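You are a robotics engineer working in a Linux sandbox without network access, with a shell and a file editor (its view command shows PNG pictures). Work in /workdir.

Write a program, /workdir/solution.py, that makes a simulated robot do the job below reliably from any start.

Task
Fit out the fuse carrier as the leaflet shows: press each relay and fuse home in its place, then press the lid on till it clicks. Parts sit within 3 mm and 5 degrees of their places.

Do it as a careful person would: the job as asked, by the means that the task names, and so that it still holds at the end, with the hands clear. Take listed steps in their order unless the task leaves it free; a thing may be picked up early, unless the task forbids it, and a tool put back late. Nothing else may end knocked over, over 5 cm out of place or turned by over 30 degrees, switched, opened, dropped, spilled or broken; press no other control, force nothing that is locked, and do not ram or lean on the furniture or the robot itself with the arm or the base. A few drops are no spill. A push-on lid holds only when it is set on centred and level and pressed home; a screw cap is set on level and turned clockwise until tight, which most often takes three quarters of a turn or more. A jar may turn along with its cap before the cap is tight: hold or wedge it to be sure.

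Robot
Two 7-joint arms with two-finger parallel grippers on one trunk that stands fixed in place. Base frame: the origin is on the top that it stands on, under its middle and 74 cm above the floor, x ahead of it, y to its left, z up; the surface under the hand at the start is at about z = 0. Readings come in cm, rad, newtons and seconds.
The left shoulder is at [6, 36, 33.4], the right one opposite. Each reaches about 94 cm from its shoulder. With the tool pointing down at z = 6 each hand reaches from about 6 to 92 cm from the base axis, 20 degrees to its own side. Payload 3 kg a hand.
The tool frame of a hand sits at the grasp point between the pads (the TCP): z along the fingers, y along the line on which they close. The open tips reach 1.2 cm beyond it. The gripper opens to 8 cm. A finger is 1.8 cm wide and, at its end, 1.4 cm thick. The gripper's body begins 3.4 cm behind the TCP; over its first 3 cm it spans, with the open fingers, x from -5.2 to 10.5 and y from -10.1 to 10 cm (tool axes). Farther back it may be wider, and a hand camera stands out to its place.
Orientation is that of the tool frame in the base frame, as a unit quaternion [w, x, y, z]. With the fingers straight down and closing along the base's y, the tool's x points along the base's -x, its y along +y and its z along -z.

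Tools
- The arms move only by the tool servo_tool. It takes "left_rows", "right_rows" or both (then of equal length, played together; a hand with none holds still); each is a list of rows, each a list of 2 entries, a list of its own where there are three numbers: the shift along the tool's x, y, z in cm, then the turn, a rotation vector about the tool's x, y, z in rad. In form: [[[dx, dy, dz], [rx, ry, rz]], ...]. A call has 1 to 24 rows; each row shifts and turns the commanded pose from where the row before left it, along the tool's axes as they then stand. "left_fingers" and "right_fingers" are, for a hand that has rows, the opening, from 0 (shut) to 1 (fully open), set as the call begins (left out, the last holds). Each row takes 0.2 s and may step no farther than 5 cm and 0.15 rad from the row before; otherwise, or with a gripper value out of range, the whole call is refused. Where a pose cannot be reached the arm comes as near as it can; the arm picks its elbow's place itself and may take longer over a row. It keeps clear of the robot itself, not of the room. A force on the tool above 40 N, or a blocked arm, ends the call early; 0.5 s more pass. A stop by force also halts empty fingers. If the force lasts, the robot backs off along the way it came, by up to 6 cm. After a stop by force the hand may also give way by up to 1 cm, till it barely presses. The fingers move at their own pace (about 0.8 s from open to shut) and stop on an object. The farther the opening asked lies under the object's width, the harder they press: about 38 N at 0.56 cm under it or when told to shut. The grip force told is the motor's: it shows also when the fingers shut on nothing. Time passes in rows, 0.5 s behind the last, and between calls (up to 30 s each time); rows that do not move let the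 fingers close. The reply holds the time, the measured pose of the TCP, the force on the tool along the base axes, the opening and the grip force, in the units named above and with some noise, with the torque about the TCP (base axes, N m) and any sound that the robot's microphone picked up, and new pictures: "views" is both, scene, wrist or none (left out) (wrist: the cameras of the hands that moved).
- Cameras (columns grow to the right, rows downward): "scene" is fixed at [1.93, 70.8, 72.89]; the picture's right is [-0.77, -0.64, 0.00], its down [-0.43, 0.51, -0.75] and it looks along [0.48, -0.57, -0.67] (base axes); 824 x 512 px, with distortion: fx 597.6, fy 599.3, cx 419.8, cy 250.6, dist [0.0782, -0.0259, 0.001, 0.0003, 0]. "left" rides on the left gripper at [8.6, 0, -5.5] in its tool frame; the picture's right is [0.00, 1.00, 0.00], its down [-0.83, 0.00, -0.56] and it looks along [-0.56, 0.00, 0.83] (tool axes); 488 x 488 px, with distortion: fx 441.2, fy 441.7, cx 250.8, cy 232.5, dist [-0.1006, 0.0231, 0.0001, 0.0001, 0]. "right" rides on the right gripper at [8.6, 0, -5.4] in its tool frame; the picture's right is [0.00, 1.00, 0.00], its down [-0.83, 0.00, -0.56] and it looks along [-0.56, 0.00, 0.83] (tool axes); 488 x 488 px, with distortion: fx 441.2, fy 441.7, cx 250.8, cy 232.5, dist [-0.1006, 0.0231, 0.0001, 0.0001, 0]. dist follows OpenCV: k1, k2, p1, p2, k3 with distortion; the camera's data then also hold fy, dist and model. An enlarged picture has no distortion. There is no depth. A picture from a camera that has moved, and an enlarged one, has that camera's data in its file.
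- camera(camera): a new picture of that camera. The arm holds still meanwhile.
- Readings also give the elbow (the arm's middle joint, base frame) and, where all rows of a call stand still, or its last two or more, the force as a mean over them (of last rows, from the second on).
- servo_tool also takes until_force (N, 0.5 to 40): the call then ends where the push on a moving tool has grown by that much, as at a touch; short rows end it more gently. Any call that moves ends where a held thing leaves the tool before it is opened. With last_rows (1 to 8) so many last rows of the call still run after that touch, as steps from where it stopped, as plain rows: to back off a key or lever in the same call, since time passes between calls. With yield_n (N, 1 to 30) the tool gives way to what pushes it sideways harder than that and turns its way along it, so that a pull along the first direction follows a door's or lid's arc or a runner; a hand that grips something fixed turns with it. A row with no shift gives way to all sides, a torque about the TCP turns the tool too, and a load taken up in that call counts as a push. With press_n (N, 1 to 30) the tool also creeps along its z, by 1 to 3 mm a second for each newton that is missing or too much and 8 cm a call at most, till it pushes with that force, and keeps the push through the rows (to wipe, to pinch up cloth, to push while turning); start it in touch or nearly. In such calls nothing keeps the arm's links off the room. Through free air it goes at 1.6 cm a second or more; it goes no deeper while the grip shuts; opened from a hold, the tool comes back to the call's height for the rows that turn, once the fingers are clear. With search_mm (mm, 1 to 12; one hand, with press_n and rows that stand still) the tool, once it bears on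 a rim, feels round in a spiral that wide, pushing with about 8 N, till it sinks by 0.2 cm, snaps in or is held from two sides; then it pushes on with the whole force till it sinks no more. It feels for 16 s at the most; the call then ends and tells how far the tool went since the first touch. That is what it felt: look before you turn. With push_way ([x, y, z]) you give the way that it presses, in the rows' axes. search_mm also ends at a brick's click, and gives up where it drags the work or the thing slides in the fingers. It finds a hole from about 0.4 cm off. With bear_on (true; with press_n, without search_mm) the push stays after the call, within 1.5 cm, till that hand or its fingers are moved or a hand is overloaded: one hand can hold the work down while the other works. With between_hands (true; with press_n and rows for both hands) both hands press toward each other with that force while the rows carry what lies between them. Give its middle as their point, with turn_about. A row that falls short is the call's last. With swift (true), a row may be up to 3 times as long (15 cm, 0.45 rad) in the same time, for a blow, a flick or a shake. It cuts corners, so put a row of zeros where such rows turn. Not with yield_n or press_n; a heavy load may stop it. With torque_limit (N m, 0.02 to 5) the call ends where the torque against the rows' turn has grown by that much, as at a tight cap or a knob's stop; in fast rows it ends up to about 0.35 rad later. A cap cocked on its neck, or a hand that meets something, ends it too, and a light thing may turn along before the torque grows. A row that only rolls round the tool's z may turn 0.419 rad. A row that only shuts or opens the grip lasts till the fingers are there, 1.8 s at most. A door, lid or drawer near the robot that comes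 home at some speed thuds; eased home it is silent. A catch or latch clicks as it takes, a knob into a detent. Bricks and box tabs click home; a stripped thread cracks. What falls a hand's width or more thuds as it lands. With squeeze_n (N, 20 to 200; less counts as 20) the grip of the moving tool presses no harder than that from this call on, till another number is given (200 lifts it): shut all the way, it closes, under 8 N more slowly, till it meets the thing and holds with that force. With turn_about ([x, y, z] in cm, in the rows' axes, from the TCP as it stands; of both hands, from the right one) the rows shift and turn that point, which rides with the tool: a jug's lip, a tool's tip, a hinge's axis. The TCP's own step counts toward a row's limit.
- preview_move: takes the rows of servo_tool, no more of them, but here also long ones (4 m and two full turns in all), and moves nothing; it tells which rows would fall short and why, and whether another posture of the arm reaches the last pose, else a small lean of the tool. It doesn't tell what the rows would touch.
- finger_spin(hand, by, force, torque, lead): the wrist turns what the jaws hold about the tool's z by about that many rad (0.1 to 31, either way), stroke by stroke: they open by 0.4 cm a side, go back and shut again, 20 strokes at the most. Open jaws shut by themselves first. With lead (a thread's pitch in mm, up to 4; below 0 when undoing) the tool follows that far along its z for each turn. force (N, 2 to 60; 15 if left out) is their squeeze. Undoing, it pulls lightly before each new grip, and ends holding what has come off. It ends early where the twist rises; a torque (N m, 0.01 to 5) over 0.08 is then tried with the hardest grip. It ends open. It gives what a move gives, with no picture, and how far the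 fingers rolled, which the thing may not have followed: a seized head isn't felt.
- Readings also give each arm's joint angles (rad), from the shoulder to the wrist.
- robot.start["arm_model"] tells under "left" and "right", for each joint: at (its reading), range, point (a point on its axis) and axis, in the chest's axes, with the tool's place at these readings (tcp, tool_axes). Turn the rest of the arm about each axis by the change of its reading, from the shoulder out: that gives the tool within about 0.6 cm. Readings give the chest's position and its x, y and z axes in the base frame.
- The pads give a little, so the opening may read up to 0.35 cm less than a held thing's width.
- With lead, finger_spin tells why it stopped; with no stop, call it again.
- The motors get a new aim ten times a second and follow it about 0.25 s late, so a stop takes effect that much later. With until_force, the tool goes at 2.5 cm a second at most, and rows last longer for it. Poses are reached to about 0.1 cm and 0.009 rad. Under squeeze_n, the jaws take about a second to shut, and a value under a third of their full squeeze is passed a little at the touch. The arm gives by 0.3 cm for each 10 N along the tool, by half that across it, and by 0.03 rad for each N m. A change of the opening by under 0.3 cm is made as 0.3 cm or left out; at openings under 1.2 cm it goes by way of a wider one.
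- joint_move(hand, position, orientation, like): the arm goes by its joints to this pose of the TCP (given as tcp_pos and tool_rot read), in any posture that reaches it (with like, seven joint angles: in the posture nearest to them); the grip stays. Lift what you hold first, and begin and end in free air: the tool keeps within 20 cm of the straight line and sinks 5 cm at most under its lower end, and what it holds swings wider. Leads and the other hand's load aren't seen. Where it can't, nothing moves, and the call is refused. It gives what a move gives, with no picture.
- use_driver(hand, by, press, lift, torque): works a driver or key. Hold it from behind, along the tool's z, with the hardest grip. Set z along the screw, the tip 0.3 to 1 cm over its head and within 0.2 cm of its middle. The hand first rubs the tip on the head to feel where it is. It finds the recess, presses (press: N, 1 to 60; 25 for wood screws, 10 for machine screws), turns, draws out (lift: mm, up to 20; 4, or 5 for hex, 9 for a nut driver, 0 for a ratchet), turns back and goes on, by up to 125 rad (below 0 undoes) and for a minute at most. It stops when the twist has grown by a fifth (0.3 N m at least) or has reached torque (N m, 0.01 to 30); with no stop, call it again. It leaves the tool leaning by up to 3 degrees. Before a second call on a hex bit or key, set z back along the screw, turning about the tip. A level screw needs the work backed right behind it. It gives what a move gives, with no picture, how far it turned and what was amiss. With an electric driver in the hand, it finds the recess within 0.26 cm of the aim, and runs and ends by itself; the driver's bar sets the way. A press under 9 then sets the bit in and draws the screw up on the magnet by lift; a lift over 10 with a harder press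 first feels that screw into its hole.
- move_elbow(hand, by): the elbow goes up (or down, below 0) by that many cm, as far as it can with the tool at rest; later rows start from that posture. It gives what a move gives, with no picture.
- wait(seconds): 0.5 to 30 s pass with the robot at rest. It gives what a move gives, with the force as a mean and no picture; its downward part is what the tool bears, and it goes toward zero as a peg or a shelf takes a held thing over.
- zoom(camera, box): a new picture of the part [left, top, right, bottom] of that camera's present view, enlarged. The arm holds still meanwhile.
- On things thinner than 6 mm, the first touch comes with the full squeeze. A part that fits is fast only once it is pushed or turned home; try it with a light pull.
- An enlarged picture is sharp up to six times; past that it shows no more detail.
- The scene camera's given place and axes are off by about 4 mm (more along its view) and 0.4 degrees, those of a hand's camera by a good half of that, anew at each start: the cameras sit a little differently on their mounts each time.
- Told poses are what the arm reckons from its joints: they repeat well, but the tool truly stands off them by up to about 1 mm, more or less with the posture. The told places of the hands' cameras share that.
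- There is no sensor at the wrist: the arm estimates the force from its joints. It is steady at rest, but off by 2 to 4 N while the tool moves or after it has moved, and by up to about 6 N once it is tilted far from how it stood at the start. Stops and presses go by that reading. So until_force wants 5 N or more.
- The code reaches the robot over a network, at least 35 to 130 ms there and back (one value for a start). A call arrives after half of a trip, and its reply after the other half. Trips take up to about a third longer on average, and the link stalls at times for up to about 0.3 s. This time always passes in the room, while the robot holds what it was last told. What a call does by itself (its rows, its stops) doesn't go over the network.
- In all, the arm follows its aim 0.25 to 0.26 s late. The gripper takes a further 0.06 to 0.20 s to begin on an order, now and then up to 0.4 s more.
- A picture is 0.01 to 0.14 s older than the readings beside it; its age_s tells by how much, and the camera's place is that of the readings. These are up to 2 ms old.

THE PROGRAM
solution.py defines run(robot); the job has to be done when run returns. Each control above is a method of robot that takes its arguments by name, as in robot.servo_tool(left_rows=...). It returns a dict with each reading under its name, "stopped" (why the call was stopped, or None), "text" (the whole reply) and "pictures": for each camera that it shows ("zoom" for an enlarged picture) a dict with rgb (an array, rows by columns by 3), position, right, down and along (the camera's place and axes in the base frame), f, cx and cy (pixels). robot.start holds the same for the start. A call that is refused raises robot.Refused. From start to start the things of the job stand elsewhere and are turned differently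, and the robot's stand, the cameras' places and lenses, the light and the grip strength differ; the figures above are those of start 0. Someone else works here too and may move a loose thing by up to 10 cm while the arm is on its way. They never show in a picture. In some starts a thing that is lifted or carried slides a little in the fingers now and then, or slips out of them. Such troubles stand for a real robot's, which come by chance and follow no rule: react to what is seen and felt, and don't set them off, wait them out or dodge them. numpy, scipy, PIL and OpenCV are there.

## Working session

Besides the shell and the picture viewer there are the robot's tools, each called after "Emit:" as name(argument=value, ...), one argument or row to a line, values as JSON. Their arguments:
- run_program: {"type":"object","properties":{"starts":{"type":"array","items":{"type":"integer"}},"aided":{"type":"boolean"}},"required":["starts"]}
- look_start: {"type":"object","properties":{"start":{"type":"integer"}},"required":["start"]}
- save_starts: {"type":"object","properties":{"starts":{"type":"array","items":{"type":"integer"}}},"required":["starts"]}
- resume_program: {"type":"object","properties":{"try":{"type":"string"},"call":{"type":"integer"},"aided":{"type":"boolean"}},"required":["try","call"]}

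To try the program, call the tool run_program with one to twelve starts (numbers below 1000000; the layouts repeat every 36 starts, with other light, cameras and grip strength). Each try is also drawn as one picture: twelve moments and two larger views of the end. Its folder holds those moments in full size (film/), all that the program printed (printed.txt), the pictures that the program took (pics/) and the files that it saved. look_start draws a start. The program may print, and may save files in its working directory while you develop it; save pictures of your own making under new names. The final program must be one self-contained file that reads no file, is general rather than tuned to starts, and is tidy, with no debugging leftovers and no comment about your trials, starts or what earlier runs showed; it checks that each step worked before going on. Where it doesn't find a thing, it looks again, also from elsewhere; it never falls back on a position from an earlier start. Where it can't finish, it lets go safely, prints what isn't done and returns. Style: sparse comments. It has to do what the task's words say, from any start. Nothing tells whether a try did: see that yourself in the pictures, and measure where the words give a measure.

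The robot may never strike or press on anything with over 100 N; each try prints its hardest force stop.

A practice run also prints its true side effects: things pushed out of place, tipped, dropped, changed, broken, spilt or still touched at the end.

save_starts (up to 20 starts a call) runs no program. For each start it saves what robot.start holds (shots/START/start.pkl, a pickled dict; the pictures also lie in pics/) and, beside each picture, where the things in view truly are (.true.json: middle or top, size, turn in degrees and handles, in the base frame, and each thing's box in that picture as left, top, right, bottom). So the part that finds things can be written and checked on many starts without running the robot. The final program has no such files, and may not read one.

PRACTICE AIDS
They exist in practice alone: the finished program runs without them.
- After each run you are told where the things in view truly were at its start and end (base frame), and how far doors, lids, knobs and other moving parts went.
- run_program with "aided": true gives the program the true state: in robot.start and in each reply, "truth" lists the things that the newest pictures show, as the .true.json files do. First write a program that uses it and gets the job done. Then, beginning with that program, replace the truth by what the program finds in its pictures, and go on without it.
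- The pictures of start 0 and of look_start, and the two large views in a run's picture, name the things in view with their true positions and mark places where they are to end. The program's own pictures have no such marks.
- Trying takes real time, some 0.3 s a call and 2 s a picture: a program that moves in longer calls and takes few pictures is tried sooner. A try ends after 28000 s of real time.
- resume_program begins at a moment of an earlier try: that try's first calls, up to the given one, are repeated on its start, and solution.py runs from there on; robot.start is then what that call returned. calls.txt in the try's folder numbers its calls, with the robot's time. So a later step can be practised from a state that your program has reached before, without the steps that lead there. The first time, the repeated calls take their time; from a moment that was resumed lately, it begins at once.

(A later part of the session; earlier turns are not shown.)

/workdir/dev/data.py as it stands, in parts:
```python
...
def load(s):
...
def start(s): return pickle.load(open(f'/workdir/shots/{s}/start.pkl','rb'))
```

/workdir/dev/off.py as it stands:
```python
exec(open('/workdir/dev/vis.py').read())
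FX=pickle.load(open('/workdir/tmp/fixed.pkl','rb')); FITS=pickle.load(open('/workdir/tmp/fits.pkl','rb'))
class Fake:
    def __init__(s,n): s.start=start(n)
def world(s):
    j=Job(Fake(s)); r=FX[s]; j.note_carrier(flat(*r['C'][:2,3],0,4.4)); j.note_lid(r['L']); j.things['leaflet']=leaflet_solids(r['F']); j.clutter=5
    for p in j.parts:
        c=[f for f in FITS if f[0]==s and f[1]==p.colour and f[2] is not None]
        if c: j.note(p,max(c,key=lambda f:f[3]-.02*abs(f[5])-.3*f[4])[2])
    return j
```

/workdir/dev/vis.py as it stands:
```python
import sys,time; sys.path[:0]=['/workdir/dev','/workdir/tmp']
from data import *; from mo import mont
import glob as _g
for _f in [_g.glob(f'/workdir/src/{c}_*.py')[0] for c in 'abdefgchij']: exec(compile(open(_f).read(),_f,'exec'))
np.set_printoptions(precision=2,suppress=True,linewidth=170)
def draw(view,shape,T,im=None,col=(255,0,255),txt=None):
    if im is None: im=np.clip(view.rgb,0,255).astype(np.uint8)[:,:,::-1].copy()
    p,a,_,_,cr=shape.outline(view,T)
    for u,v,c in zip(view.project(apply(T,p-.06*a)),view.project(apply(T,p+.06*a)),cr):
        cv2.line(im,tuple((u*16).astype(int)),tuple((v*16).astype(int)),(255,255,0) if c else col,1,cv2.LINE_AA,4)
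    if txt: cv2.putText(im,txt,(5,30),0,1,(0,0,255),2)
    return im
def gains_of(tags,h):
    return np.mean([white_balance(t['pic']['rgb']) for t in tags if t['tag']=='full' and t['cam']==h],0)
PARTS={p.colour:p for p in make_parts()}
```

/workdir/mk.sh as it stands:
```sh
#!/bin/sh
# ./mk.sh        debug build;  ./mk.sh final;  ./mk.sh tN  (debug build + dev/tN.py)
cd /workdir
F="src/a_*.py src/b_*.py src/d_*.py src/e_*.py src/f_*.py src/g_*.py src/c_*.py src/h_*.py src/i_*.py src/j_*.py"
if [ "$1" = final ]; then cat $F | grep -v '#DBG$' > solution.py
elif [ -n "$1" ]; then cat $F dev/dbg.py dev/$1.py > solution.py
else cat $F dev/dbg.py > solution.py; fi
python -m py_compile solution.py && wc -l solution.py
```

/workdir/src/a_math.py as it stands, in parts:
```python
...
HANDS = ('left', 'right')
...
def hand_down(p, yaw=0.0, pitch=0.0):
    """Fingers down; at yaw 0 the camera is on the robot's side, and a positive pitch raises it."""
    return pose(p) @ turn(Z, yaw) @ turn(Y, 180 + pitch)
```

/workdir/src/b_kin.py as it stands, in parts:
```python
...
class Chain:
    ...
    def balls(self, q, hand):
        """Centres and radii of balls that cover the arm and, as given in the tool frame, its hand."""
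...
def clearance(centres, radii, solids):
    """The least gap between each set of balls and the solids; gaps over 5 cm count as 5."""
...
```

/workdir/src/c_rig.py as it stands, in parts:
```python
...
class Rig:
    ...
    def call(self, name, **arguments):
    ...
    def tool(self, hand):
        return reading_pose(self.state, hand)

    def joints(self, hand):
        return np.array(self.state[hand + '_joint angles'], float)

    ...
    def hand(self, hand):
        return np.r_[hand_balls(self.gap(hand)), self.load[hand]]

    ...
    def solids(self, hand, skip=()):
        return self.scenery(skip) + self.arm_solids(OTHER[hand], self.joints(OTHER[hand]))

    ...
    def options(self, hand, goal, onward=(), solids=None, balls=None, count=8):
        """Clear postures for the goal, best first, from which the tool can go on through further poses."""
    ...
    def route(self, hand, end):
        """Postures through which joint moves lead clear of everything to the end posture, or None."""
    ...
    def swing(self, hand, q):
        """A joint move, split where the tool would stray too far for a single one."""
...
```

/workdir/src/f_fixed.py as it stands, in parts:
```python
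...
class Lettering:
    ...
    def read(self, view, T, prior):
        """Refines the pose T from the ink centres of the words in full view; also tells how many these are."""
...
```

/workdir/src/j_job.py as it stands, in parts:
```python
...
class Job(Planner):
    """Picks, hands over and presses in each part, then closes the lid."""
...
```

View /workdir/tmp/m.png

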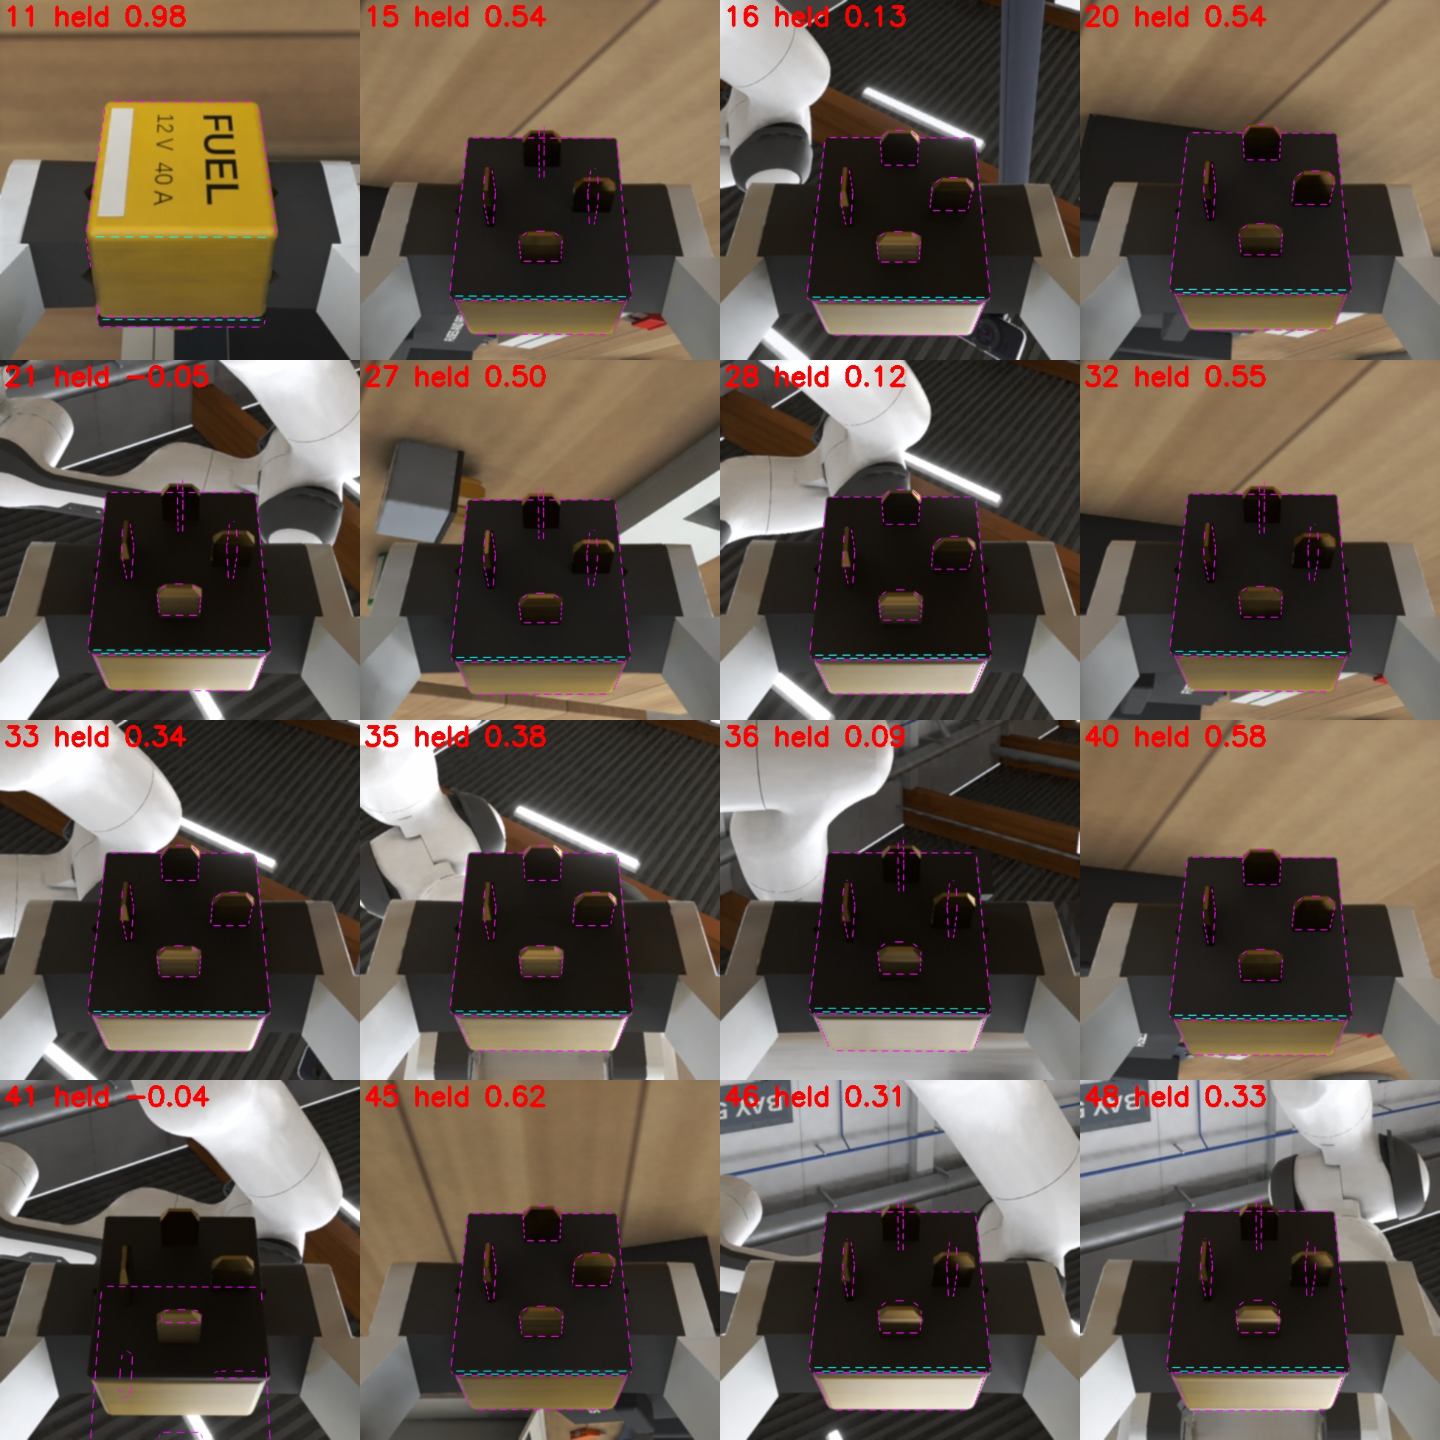

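```bash
cd /workdir && cut -c1-200 runs/018_start0/printed.txt | sed -n 331,480p
```

```text
  [520] se l  [44.17, 48.44, 9.01] F [-0.8, -1.3, -1.4] g 4.29  
== pick_up green FAN relay
== find green FAN relay
  [522] jo l  [45.37, 50.33, 20.99] F [1.2, -0.3, -1.7] g 4.29  
  [524] se l {'f': 0.0} [45.37, 50.33, 20.96] F [1.1, -0.3, -1.6] g 0.0  
   #69 examine green r0.98 [44.36 48.65  1.35] tilt 90 | err [ 0.06 -0.05 -0.05] tilt 90
   plan_pick 1.0s ('left', np.float64(1.0), array([44.16, 48.3 ,  1.93]), 20, np.float64(4.4))
  [538] se l {'f': 0.55} [45.37, 50.33, 20.96] F [1.2, 0.0, -1.8] g 4.39  
  [540] jo l  [45.46, 50.58, 8.89] F [-2.0, -0.9, 1.2] g 4.39  
   #70 again green r0.80 [44.36 48.6   1.38] tilt 90 | err [ 0.06 -0.1  -0.02] tilt 90
   #70 again2 green r0.80 [44.36 48.6   1.39] tilt 90 | err [ 0.06 -0.1  -0.01] tilt 90
   plan_pick 1.1s ('left', np.float64(0.9), array([44.16, 48.25,  1.97]), 20, np.float64(4.4))
  [542] se l {'f': 0.55} [45.43, 50.41, 9.04] F [-1.2, 0.3, -0.2] g 4.39  
  [546] se l {'until': 10.0} [44.07, 48.25, 1.95] F [0.4, 0.1, 2.9] g 4.39  
  [547] se l {'f': 0.0} [44.07, 48.26, 1.96] F [0.3, 0.6, 2.5] g 2.81  
  [548] se l  [45.44, 50.4, 9.07] F [-1.2, -0.3, -1.3] g 2.81  
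   #71 held green r0.54 [45.67 50.72  8.41] tilt 88 | err [ 0.07 -0.18 -0.09] tilt 90 | slid [-0.03  0.07  0.04] [  1.23   1.14 -89.79]
== hand_over green FAN relay
   plan_meeting 0.5s 
  [553] jo l  [38.27, 29.73, 19.31] F [-0.8, 0.2, -0.5] g 2.81  
  [555] jo l  [30.2, 0.16, 33.31] F [0.9, -1.9, 1.2] g 2.81  
   #72 held green r0.27 [29.87 -0.08 32.69] tilt 16 | err [-0.03 -0.08  0.09] tilt 17 | slid [ 0.04  0.   -0.04] [-0.48 -0.52 90.09]
== put_down green FAN relay
   plan_put_down 0.9s 
  [560] jo l  [41.16, 49.79, 14.83] F [0.2, 0.2, 0.3] g 2.81  
  [562] jo l  [40.07, 48.24, 9.03] F [-0.2, -1.7, 1.9] g 2.81  
  [566] se l {'until': 7.0} [40.17, 48.28, 2.07] F [-0.3, -1.2, 0.2] g 2.81  
  [567] se l {'f': 0.54} [40.16, 48.27, 2.07] F [-0.4, -1.4, 0.1] g 4.29  
  [568] se l  [39.99, 48.14, 9.04] F [-0.6, 0.7, -0.6] g 4.29  
== pick_up green FAN relay
== find green FAN relay
  [570] jo l  [41.44, 50.28, 20.94] F [-0.8, -0.4, -0.7] g 4.29  
  [571] se l {'f': 0.0} [41.45, 50.27, 20.94] F [-0.5, -0.4, -0.7] g 0.0  
   #74 examine green r0.98 [40.45 48.64  1.35] tilt 90 | err [ 0.05 -0.06 -0.05] tilt 90
   plan_pick 1.0s ('left', np.float64(1.0), array([40.24, 48.29,  1.92]), 20, np.float64(4.4))
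  [587] se l {'f': 0.55} [41.45, 50.27, 20.93] F [-0.7, -0.5, -0.7] g 4.42  
  [588] jo l  [41.58, 50.49, 8.94] F [0.8, -0.8, 1.5] g 4.42  
   #75 again green r0.81 [40.44 48.61  1.38] tilt 90 | err [ 0.04 -0.09 -0.02] tilt 90
   #75 again2 green r0.80 [40.44 48.61  1.39] tilt 90 | err [ 0.04 -0.09 -0.01] tilt 90
   plan_pick 1.0s ('left', np.float64(1.0), array([40.23, 48.27,  1.96]), 20, np.float64(4.4))
  [590] se l {'f': 0.55} [41.57, 50.48, 8.96] F [0.7, -0.9, 1.2] g 4.42  
  [594] se l {'until': 10.0} [40.13, 48.28, 1.99] F [0.5, -1.1, 1.8] g 4.42  
  [595] se l {'f': 0.0} [40.13, 48.28, 2.0] F [0.4, -0.9, 2.2] g 2.81  
  [597] se l  [41.58, 50.38, 9.02] F [-1.0, -0.2, -1.4] g 2.81  
   #76 held green r0.60 [41.82 50.79  8.35] tilt 89 | err [ 0.02 -0.11 -0.05] tilt 90 | slid [ 0.02  0.05 -0.03] [ 1.29  0.03 -0.03]
== hand_over green FAN relay
   plan_meeting 0.5s 
  [601] jo l  [37.49, 28.24, 16.16] F [0.4, -0.2, 1.0] g 2.81  
  [603] jo l  [27.14, 0.25, 20.38] F [-0.3, -3.4, -1.1] g 2.81  
   #77 held green r0.30 [26.95 -0.15 19.74] tilt 15 | err [ 0.05 -0.15  0.24] tilt 16 | slid [-0.06 -0.    0.01] [ -0.06  -0.02 -89.8 ]
== put_down green FAN relay
   plan_put_down 0.8s 
  [608] jo l  [38.22, 19.15, 15.94] F [-0.4, -1.2, -0.9] g 2.81  
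  [610] jo l  [43.39, 41.23, 23.55] F [1.1, -4.1, -0.2] g 2.81  
  [611] jo l  [40.0, 52.19, 9.03] F [0.5, -1.2, -0.2] g 2.81  
  [616] se l {'until': 7.0} [40.03, 52.11, 2.14] F [-0.6, -0.4, -0.2] g 2.81  
  [617] se l {'f': 0.54} [40.06, 52.18, 2.14] F [-0.9, -0.3, 0.1] g 4.29  
  [618] se l  [39.94, 52.16, 9.07] F [-0.8, -2.5, 0.1] g 4.29  
== pick_up green FAN relay
== find green FAN relay
  [620] jo l  [40.06, 54.52, 21.01] F [-1.3, -0.2, -1.9] g 4.29  
  [621] se l {'f': 0.0} [40.07, 54.52, 21.01] F [-1.2, -0.4, -2.0] g 0.0  
   #79 examine green r0.99 [40.04 52.94  1.35] tilt 90 | err [ 0.14 -0.06 -0.05] tilt 90
   plan_pick 1.1s ('left', np.float64(1.0), array([40.03, 52.54,  1.93]), 20, np.float64(4.4))
  [636] se l {'f': 0.55} [40.07, 54.52, 21.01] F [-1.4, -0.4, -2.0] g 4.36  
  [637] jo l  [40.06, 55.11, 8.93] F [0.7, -1.1, 0.7] g 4.36  
   #80 again green r0.84 [40.07 52.87  1.38] tilt 90 | err [ 0.17 -0.13 -0.02] tilt 90
   #80 again2 green r0.84 [40.07 52.88  1.38] tilt 90 | err [ 0.17 -0.12 -0.02] tilt 90
   plan_pick 0.9s ('left', np.float64(1.0), array([40.07, 52.47,  1.96]), 20, np.float64(4.4))
  [639] se l {'f': 0.55} [40.06, 55.11, 8.94] F [0.6, -1.4, 0.3] g 4.36  
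  [643] se l {'until': 10.0} [40.0, 52.42, 2.03] F [0.3, -1.2, 1.2] g 4.36  
  [644] se l {'f': 0.0} [40.04, 52.38, 2.04] F [0.8, -1.5, 0.8] g 2.81  
  [645] se l  [40.1, 55.05, 8.9] F [-0.7, -1.1, -0.1] g 2.81  
   #81 held green r0.49 [40.07 55.7   8.2 ] tilt 90 | err [ 0.07 -0.1   0.  ] tilt 90 | slid [-0.01  0.03 -0.09] [ -0.19  -0.31 -89.75]
== hand_over green FAN relay
   plan_meeting 0.5s 
  [649] jo l  [28.47, 30.45, 14.43] F [-0.6, 0.4, -0.9] g 2.81  
  [651] jo l  [23.55, 8.71, 22.44] F [-1.0, -0.1, -0.5] g 2.81  
   #82 held green r0.48 [23.52  8.66 21.52] tilt 48 | err [-0.08 -0.14  0.02] tilt 50 | slid [-0.05 -0.    0.07] [-0.09  1.61  0.02]
  [653] se r {'f': 0.51} [30.03, -66.0, 42.04] F [0.0, -0.1, -1.3] g 4.19  
  [656] jo r  [50.07, -32.74, 37.59] F [-0.5, 0.3, 0.9] g 4.19  
  [658] jo r  [18.31, 5.03, 27.11] F [2.7, -0.7, 0.8] g 4.19  
   #83 offer green r0.96 [23.72  8.87 21.4 ] tilt 50 | err [ 0.12  0.07 -0.1 ] tilt 50
  [660] se r  [19.0, 5.62, 26.23] F [1.5, 0.2, 1.0] g 4.19  
  [663] se r {'until': 10.0} [22.83, 8.23, 22.28] F [1.8, 0.9, 1.0] g 4.19  
  [664] se r {'f': 0.0} [22.87, 8.24, 22.27] F [1.3, -0.3, 0.7] g 2.81  
  [665] se l {'f': 0.52} [23.59, 8.72, 22.36] F [-0.8, 0.2, 0.7] g 4.19  
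  [666] se l  [28.56, 12.17, 25.82] F [-1.7, -1.8, 1.4] g 4.19  
   #84 held green r1.05 [23.74  8.88 21.35] tilt 50 | err [ 0.14  0.08 -0.05] tilt 50 | slid [-0.01  0.01 -0.05] [-0.09  0.57 -0.14]
== insert green FAN relay
  [672] jo l  [30.03, 66.04, 42.01] F [-1.0, -1.0, -1.6] g 4.19  
  [676] jo r  [32.37, 7.51, 11.36] F [1.0, 0.0, -0.8] g 2.81  
   #85 held green r1.00 [32.48  7.54  9.95] tilt 2 | err [ 0.08  0.04 -0.15] tilt 1 | slid [ 0.08 -0.01 -0.03] [-0.1  -1.43 -0.04]
   carrier right 4 [29.98  3.01  4.32] [ 0.11  0.02 -0.38]
  [678] se r  [32.39, 7.59, 10.85] F [1.3, 0.3, -0.9] g 2.81  
  [680] se r  [32.36, 7.54, 7.91] F [1.4, -0.1, -1.5] g 2.81  
  [683] se r {'press': 8.0} [32.39, 7.54, 7.08] F [2.9, -1.8, 7.2] g 2.77  
  [685] se r {'press': 28.0} [32.45, 7.61, 6.49] F [-1.9, -7.0, 28.9] g 2.77  heard: snap
  [686] se r {'f': 0.4} [32.45, 7.6, 6.48] F [0.9, 0.0, -0.5] g 3.17  
== press_home green FAN relay
  [687] se r  [32.25, 7.59, 8.16] F [1.0, 1.5, -1.3] g 3.17  
  [688] se r {'f': 0.0} [32.26, 7.61, 8.16] F [1.1, 1.4, -1.4] g 2.67  
  [689] se r  [32.38, 7.53, 9.02] F [1.3, 0.4, -1.5] g 0.0 stopped in row 1 (right hand): the held thing left the tool; the commanded pose is now the 
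Trying again: the right hand fell short by 0.1 cm (stopped in row 1 (right hand): the held thing left the tool; the commanded pose is now the measured one)
  [690] se r  [32.36, 7.49, 13.21] F [0.6, -0.7, -0.7] g 0.0  
== pick_up green FAN relay
== find green FAN relay
  [691] jo r  [29.69, 7.55, 25.45] F [1.8, 0.2, -1.7] g 0.0  
   #88 examine green r0.67 [32.03  7.52  6.15] tilt 0 | err [-0.37 -0.08  0.95] tilt 2
   #89 examine grey r0.00 [26.18 19.73  3.11] tilt 90 | err [-10.42 -11.77   1.71] tilt 90
   #90 examine blue r0.85 [35.31 13.99  0.87] tilt 103 | err [ 0.01 -0.11  0.07] tilt 101
   #91 examine orange r0.98 [40.28  9.48  0.44] tilt 90 | err [-0.12 -0.02  0.04] tilt 87
   plan_pick 0.6s ('left', np.float64(0.7), array([32.04,  7.53,  7.03]), 0, np.float64(4.4))
  [712] jo r  [50.38, -31.05, 35.67] F [0.4, -0.4, -0.3] g 0.0  
  [714] jo r  [29.96, -65.94, 41.99] F [1.6, 0.2, -1.4] g 0.0  
  [716] se l {'f': 0.55} [30.06, 66.02, 42.01] F [-1.1, 0.3, -1.3] g 4.49  
  [718] jo l  [47.63, 37.21, 27.2] F [0.0, 0.8, -0.4] g 4.49  
  [720] jo l  [32.07, 7.54, 14.03] F [1.2, -0.2, 1.4] g 4.49  
   #92 again green r0.89 [32.44  7.51  5.26] tilt 2 | err [ 0.04 -0.09  0.06] tilt 2
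Trying again: the green FAN relay is not where it was
== pick_up green FAN relay
== find green FAN relay
  [721] jo l  [33.37, 9.75, 26.31] F [0.2, -0.4, -1.1] g 4.49  
  [723] se l {'f': 0.0} [33.38, 9.74, 26.3] F [0.0, -0.5, -1.1] g 0.0  
   #94 examine green r0.66 [32.55  7.76  6.14] tilt 0 | err [0.15 0.16 0.94] tilt 2
   #95 examine blue r1.15 [35.35 13.95  0.82] tilt 97 | err [ 0.05 -0.15  0.02] tilt 101
   #96 examine orange r1.09 [40.36  9.44  0.45] tilt 90 | err [-0.04 -0.06  0.05] tilt 87
   plan_pick 0.6s ('left', np.float64(0.6), array([32.55,  7.76,  7.01]), 0, np.float64(4.4))
  [728] se l {'f': 0.55} [33.38, 9.74, 26.3] F [0.2, -0.7, -1.0] g 4.36  
  [730] jo l  [32.58, 7.77, 14.0] F [0.3, 0.1, 1.4] g 4.36  
   #97 again green r0.89 [32.43  7.53  5.25] tilt 2 | err [ 0.03 -0.07  0.05] tilt 2
Trying again: the green FAN relay is not where it was
== pick_up green FAN relay
== find green FAN relay
  [731] jo l  [33.94, 10.02, 26.27] F [-0.2, -0.1, 0.0] g 4.36  
  [733] se l {'f': 0.0} [33.91, 9.99, 26.3] F [0.0, -0.1, 1.0] g 0.0  
   #99 examine green r0.66 [32.57  7.76  6.14] tilt 0 | err [0.17 0.16 0.94] tilt 2
   #100 examine blue r1.17 [35.35 13.94  0.8 ] tilt 104 | err [ 0.05 -0.16  0.  ] tilt 101
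   #101 examine orange r1.09 [40.37  9.43  0.44] tilt 90 | err [-0.03 -0.07  0.04] tilt 87
   plan_pick 0.6s ('left', np.float64(0.6), array([32.58,  7.77,  7.01]), 0, np.float64(4.4))
  [738] se l {'f': 0.55} [33.91, 9.99, 26.29] F [-0.1, -0.2, 0.9] g 4.36  
  [740] jo l  [32.58, 7.82, 14.07] F [1.5, -0.5, -0.4] g 4.36  
   #102 again green r0.89 [32.47  7.51  5.25] tilt 0 | err [ 0.07 -0.09  0.05] tilt 2
Trying again: the green FAN relay is not where it was
== pick_up green FAN relay
== find green FAN relay
  [741] jo l  [33.96, 10.0, 26.3] F [0.1, -1.1, -1.2] g 4.36  
  [743] se l {'f': 0.0} [33.96, 9.99, 26.29] F [0.1, -1.1, -1.2] g 0.0  
   #104 examine green r0.66 [32.58  7.77  6.14] tilt 0 | err [0.18 0.17 0.94] tilt 2
   #105 examine blue r1.16 [35.34 13.95  0.79] tilt 97 | err [ 0.04 -0.15 -0.01] tilt 101
```

```bash
cd /workdir && grep -n "refused\|Refused" runs/018_start0/calls.txt | head; grep -n "joint_move" runs/018_start0/calls.txt | sed -n 60,80p | cut -c1-300; head -5 runs/018_start0/calls.txt
```

```text
223:223 404.1 s joint_move
227:227 409.6 s joint_move
238:238 424.1 s joint_move
239:239 426.7 s joint_move
256:256 445.9 s joint_move
262:262 465.8 s joint_move
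271:271 481.0 s joint_move
276:276 505.9 s joint_move
277:277 508.2 s joint_move
278:278 511.6 s joint_move
279:279 513.9 s joint_move
284:284 522.2 s joint_move
289:289 540.0 s joint_move
298:298 553.0 s joint_move
299:299 554.6 s joint_move
302:302 560.4 s joint_move
303:303 562.4 s joint_move
308:308 569.7 s joint_move
313:313 588.4 s joint_move
322:322 601.2 s joint_move
323:323 603.1 s joint_move
1 1.1 s servo_tool
2 2.3 s servo_tool
3 5.1 s joint_move
4 6.8 s joint_move
5 9.7 s joint_move
```

```bash
cd /workdir && cat dev/data.py | head -40; python - <<'E'
import pickle
s=pickle.load(open('shots/0/start.pkl','rb'))
print(s['arm_model']['left']['range'])
print({k:(v if k!='rgb' else None) for k,v in s['pictures']['left'].items()})
E
sed -n 265,280p runs/018_start0/calls.txt
```

```text
import glob,json,cv2,numpy as np,pickle
def load(s):
    d=[g for g in glob.glob(f'/workdir/runs/0??_start{s}') if g.split('/')[-1][:3] in('009','010','011','012')][0]
    j=json.load(open(d+'/tags.json')); fs=sorted(glob.glob(d+'/pics/*_zoom.png')); assert len(fs)==len(j['tags'])
    for t,f in zip(j['tags'],fs):
        p={k:(np.array(v) if isinstance(v,list) else v) for k,v in json.load(open(f[:-3]+'json')).items()}
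        p['rgb']=cv2.imread(f)[:,:,::-1].copy(); t['pic']=p
    T=j['truth']
    for x in json.load(open(f'/workdir/shots/{s}/pics/000_scene.true.json'))['things']: T.setdefault(x['name'],x)
    return j['tags'],T
def start(s): return pickle.load(open(f'/workdir/shots/{s}/start.pkl','rb'))
[[-2.86234, 2.86234], [-1.72788, 1.72788], [-2.86234, 2.86234], [0.10472, 3.03687], [-2.86234, 2.86234], [-0.57596, 3.12414], [-3.64774, 2.07694]]
{'position': array([45.83, 43.21, 39.56]), 'right': array([-3.e-04,  1.e+00,  4.e-04]), 'down': array([ 0.8272, -0.    ,  0.5619]), 'along': array([ 5.619e-01,  5.000e-04, -8.272e-01]), 'f': 441.2, 'cx': 250.8, 'cy': 232.5, 'fy': 441.7, 'dist': array([-1.006e-01,  2.310e-02,  1.000e-04,  1.000e-04,  0.000e+00]), 'model': 'radial', 'age_s': 0.134, 'rgb': None}
265 471.1 s preview_move
266 474.5 s servo_tool
267 476.0 s servo_tool
268 477.0 s servo_tool
269 478.1 s wait
270 478.3 s zoom
271 481.0 s joint_move
272 482.2 s wait
273 482.3 s zoom
274 484.8 s wait
275 484.9 s zoom
276 505.9 s joint_move
277 508.2 s joint_move
278 511.6 s joint_move
279 513.9 s joint_move
280 514.0 s preview_move
```

```bash
cd /workdir && cat > tmp/mkp.py <<'E'
import sys,base64,zlib
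exec(open('/workdir/dev/off.py').read())
j=world(0); s=start(0)
pics={h:{k:(v if k!='rgb' else np.zeros((488,1))) for k,v in s['pictures'][h].items()} for h in HANDS}
st={k:v for k,v in s.items() if k not in('pictures','text')}; st['pictures']=pics
blob=base64.b64encode(zlib.compress(pickle.dumps(dict(start=st,things=j.things,carrier=j.carrier)))).decode()
open('dev/t20.py','w').write(f'BLOB={blob!r}\n'+'''
import base64,zlib
class Proxy:
    def __init__(s,r,start): s.r=r; s.start=start
    def __getattr__(s,k): return getattr(s.r,k)
def run(robot):
    d=pickle.loads(zlib.decompress(base64.b64decode(BLOB)))
    j=Job(Proxy(robot,d['start'])); j.state.update(robot.start); j.things=d['things']; j.clutter=5
    j.things.pop('green FAN relay'); j.things.pop('yellow FUEL relay')
    q=j.joints('left'); print('q',q,j.tool('left')); print('qr',j.joints('right'))
    ch=j.chain['left']
    def go(q1):
        T=ch.tool(q1)[0]; x,y,z,w=Rotation.from_matrix(T[:3,:3]).as_quat().tolist()
        try:
            robot.joint_move(hand='left',position=T[:3,3].tolist(),orientation=[w,x,y,z],like=list(map(float,q1))); return True
        except robot.Refused as e: return False
    goal=hand_down((44,48,9),-120,15)
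    for q1,_ in j.options('left',goal):
        way=j.route('left',q1); print('to',q1,'way',way)
        try:
            for via in way or (): j.swing('left',via)
            print('ok'); break
        except Setback as e: print(e)
    for i in range(7):
        for dq in (-0.3,0.3):
            q1=q.copy(); q1[i]+=dq
            if ch.tool(q1)[0,2,3]<10 or (q1<ch.low).any() or (q1>ch.high).any(): continue
            ok=go(q1); print(i,dq,ok, go(q) if ok else '')
''')
E
python tmp/mkp.py && ./mk.sh t20
```

```text
1973 solution.py
```

Emit:
resume_program(
  try="018_start0",
  call=273,
)

```text
start 0: the program ran to its end; ended at 514 s after 32 calls; force stops 0; side effects: fc relay fan is still touched; picture: runs/019_start0/film.png
truly, at the start (base frame, cm): green fan relay middle [34.0, 41.1, 1.4], turned -33.0 degrees; yellow fuel relay middle [38.8, -5.7, 1.5], turned 0.0 degrees; grey horn relay middle [36.6, 31.5, 1.4], turned 9.0 degrees; blue maxi fuse middle [35.3, 14.1, 0.8], turned 153.0 degrees; orange maxi fuse middle [40.4, 9.5, 0.4], turned 52.0 degrees; fuse carrier lid middle [39.6, -28.3, 3.1], turned 106.0 degrees; leaflet middle [55.0, 13.4, 13.3], turned -90.0 degrees
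truly, at the end (base frame, cm): green fan relay middle [32.3, 42.5, 13.9], turned -28.0 degrees; yellow fuel relay middle [32.4, 3.0, 5.2], turned -90.0 degrees; grey horn relay middle [36.6, 31.5, 1.4], turned 9.0 degrees; fuse carrier lid middle [39.6, -28.3, 3.1], turned 106.0 degrees; leaflet middle [55.0, 13.4, 13.3], turned -90.0 degrees
q [-1.59 -0.08  0.83  2.86 -2.11 -0.46  0.83] [[-0.79  0.55  0.29 32.5 ]
 [ 0.52  0.84 -0.18 42.5 ]
 [-0.34  0.   -0.94 14.35]
 [ 0.    0.    0.    1.  ]]
qr [-0.86 -0.56 -0.03  2.39 -0.02  1.31 -0.01]
to [-0.4   0.12 -0.02  2.73 -1.1   0.17 -1.44] way [array([-0.4 ,  0.12, -0.02,  2.73, -1.1 ,  0.17, -1.44])]
joint_move was refused: it found no way there; nothing moved
to [ 0.16  0.14 -0.56  2.75 -0.93  0.11 -1.56] way [array([ 0.16,  0.14, -0.56,  2.75, -0.93,  0.11, -1.56])]
joint_move was refused: it found no way there; nothing moved
to [-0.97  0.15  0.54  2.71 -1.22  0.24 -1.36] way [array([-0.97,  0.15,  0.54,  2.71, -1.22,  0.24, -1.36])]
joint_move was refused: it found no way there; nothing moved
to [ 0.68  0.2  -0.98  2.81 -0.46  0.03 -1.92] way [array([ 0.68,  0.2 , -0.98,  2.81, -0.46,  0.03, -1.92])]
joint_move was refused: it found no way there; nothing moved
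to [-1.48  0.27  1.03  2.69 -1.37  0.38 -1.28] way [array([-1.48,  0.27,  1.03,  2.69, -1.37,  0.38, -1.28])]
joint_move was refused: it found no way there; nothing moved
to [ 0.83  0.24 -1.01  2.83  0.05  0.02 -2.3 ] way [array([-0.45, -0.38, -0.55,  2.68, -0.81, -0.13, -0.29]), array([ 0.83,  0.24, -1.01,  2.83,  0.05,  0.02, -2.3 ])]
joint_move was refused: it found no way there; nothing moved
to [ 0.92  0.3  -0.98  2.8   0.56  0.04 -2.68] way [array([-0.43, -0.35, -0.52,  2.66, -0.62, -0.11, -0.41]), array([ 0.92,  0.3 , -0.98,  2.8 ,  0.56,  0.04, -2.68])]
joint_move was refused: it found no way there; nothing moved
to [ 1.09  0.43 -1.06  2.73  1.07  0.16 -3.06] way [array([-0.37, -0.28, -0.59,  2.59, -0.44, -0.05, -0.53]), array([ 1.09,  0.43, -1.06,  2.73,  1.07,  0.16, -3.06])]
joint_move was refused: it found no way there; nothing moved
0 -0.3 True True
0 0.3 True True
1 -0.3 True True
1 0.3 True True
2 -0.3 True True
2 0.3 True True
3 -0.3 True True
4 -0.3 True True
4 0.3 True True
5 0.3 True True
6 -0.3 True True
6 0.3 True True
```

```bash
cd /workdir && python - <<'E'
s=open('dev/t20.py').read()
i=s.index("    goal=hand_down")
s=s[:i]+'''
    for end in ([-0.4,0.12,-0.02,2.73,-1.1,0.17,-1.44],[-0.45,-0.38,-0.55,2.68,-0.81,-0.13,-0.29]):
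        end=np.array(end); last=0
        for f in np.linspace(.1,1,10):
            q1=q+f*(end-q); ok=go(q1)
            c,r=ch.balls(q1,j.hand('left'))
            if ok: j.call('wait',seconds=0.5)
            print(round(f,1),ok,q1,ch.tool(q1)[0,:3,3],'clear',clearance(c,r,j.solids('left')),'at',j.joints('left'))
        print('back at once',go(q))
        for f in np.linspace(1,0,6): print(go(q+f*(end-q)),end=' ')
        print()
        for f in (0.3,0.5,0.7,0.9):
            ok=go(q+f*(end-q)); print('direct',f,ok, ok and go(q))
'''
open('dev/t21.py','w').write(s)
E
./mk.sh t21
```

```text
1974 solution.py
```

Emit:
resume_program(
  try="018_start0",
  call=273,
)

```text
start 0: the program ran to its end; ended at 587 s after 70 calls; force stops 0; side effects: none; picture: runs/020_start0/film.png
truly, at the start (base frame, cm): green fan relay middle [34.0, 41.1, 1.4], turned -33.0 degrees; yellow fuel relay middle [38.8, -5.7, 1.5], turned 0.0 degrees; grey horn relay middle [36.6, 31.5, 1.4], turned 9.0 degrees; blue maxi fuse middle [35.3, 14.1, 0.8], turned 153.0 degrees; orange maxi fuse middle [40.4, 9.5, 0.4], turned 52.0 degrees; fuse carrier lid middle [39.6, -28.3, 3.1], turned 106.0 degrees; leaflet middle [55.0, 13.4, 13.3], turned -90.0 degrees
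truly, at the end (base frame, cm): 
 [-1.12  0.    0.49  2.81 -1.7  -0.21 -0.08] [40.33 45.   13.44] clear [3.31] at [-1.44  0.02  0.81  2.77 -1.82 -0.2   0.04]
0.5 True [-1.    0.02  0.41  2.79 -1.6  -0.15 -0.3 ] [41.6  45.59 12.93] clear [3.61] at [-1.29  0.02  0.7   2.8  -1.59 -0.14 -0.31]
0.6 True [-0.88  0.04  0.32  2.78 -1.5  -0.08 -0.53] [42.59 46.16 12.3 ] clear [4.] at [-1.02  0.04  0.47  2.79 -1.46 -0.08 -0.57]
0.7 True [-0.76  0.06  0.24  2.77 -1.4  -0.02 -0.76] [43.3  46.68 11.57] clear [4.5] at [-0.71  0.06  0.18  2.76 -1.43 -0.02 -0.73]
0.8 True [-0.64  0.08  0.15  2.76 -1.3   0.04 -0.99] [43.74 47.16 10.75] clear [5.] at [-0.7   0.08  0.21  2.76 -1.28  0.05 -1.  ]
0.9 True [-0.52  0.1   0.07  2.74 -1.2   0.11 -1.21] [43.93 47.58  9.91] clear [5.] at [-0.52  0.1   0.06  2.74 -1.21  0.1  -1.2 ]
1.0 True [-0.4   0.12 -0.02  2.73 -1.1   0.17 -1.44] [43.89 47.94  9.07] clear [5.] at [-0.39  0.12 -0.03  2.73 -1.1   0.16 -1.44]
back at once False
True True True True True True 
direct 0.3 True True
direct 0.5 True True
direct 0.7 True True
direct 0.9 True True
0.1 True [-1.48 -0.11  0.69  2.84 -1.98 -0.43  0.72] [35.22 45.47 15.53] clear [3.07] at [-1.52 -0.11  0.73  2.83 -1.99 -0.43  0.73]
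0.2 True [-1.37 -0.14  0.56  2.82 -1.85 -0.39  0.61] [37.66 48.63 17.25] clear [3.15] at [-1.33 -0.14  0.52  2.82 -1.84 -0.39  0.6 ]
0.3 True [-1.25 -0.17  0.42  2.8  -1.72 -0.36  0.5 ] [39.75 51.89 19.5 ] clear [3.4] at [-1.31 -0.17  0.47  2.81 -1.7  -0.37  0.48]
0.4 True [-1.14 -0.2   0.28  2.79 -1.59 -0.33  0.38] [41.41 55.17 22.2 ] clear [3.82] at [-1.1  -0.2   0.25  2.79 -1.59 -0.32  0.38]
0.5 True [-1.02 -0.23  0.14  2.77 -1.46 -0.3   0.27] [42.57 58.4  25.21] clear [4.41] at [-1.11 -0.23  0.23  2.75 -1.51 -0.31  0.34]
0.6 True [-0.91 -0.26  0.    2.75 -1.33 -0.26  0.16] [43.18 61.54 28.36] clear [5.] at [-0.88 -0.26 -0.02  2.77 -1.28 -0.26  0.11]
0.7 True [-0.79 -0.29 -0.14  2.73 -1.2  -0.23  0.05] [43.24 64.57 31.45] clear [5.] at [-0.75 -0.29 -0.18  2.73 -1.21 -0.21  0.05]
0.8 True [-0.68 -0.32 -0.27  2.72 -1.07 -0.2  -0.07] [42.76 67.49 34.26] clear [5.] at [-0.66 -0.32 -0.29  2.72 -1.07 -0.19 -0.07]
0.9 True [-0.56 -0.35 -0.41  2.7  -0.94 -0.16 -0.18] [41.82 70.29 36.59] clear [5.] at [-0.55 -0.34 -0.44  2.68 -1.05 -0.16 -0.08]
1.0 True [-0.45 -0.38 -0.55  2.68 -0.81 -0.13 -0.29] [40.52 72.96 38.27] clear [5.] at [-0.44 -0.38 -0.56  2.67 -0.84 -0.13 -0.27]
back at once True
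True True True True True True 
direct 0.3 True True
direct 0.5 True True
direct 0.7 True True
direct 0.9 True True
```

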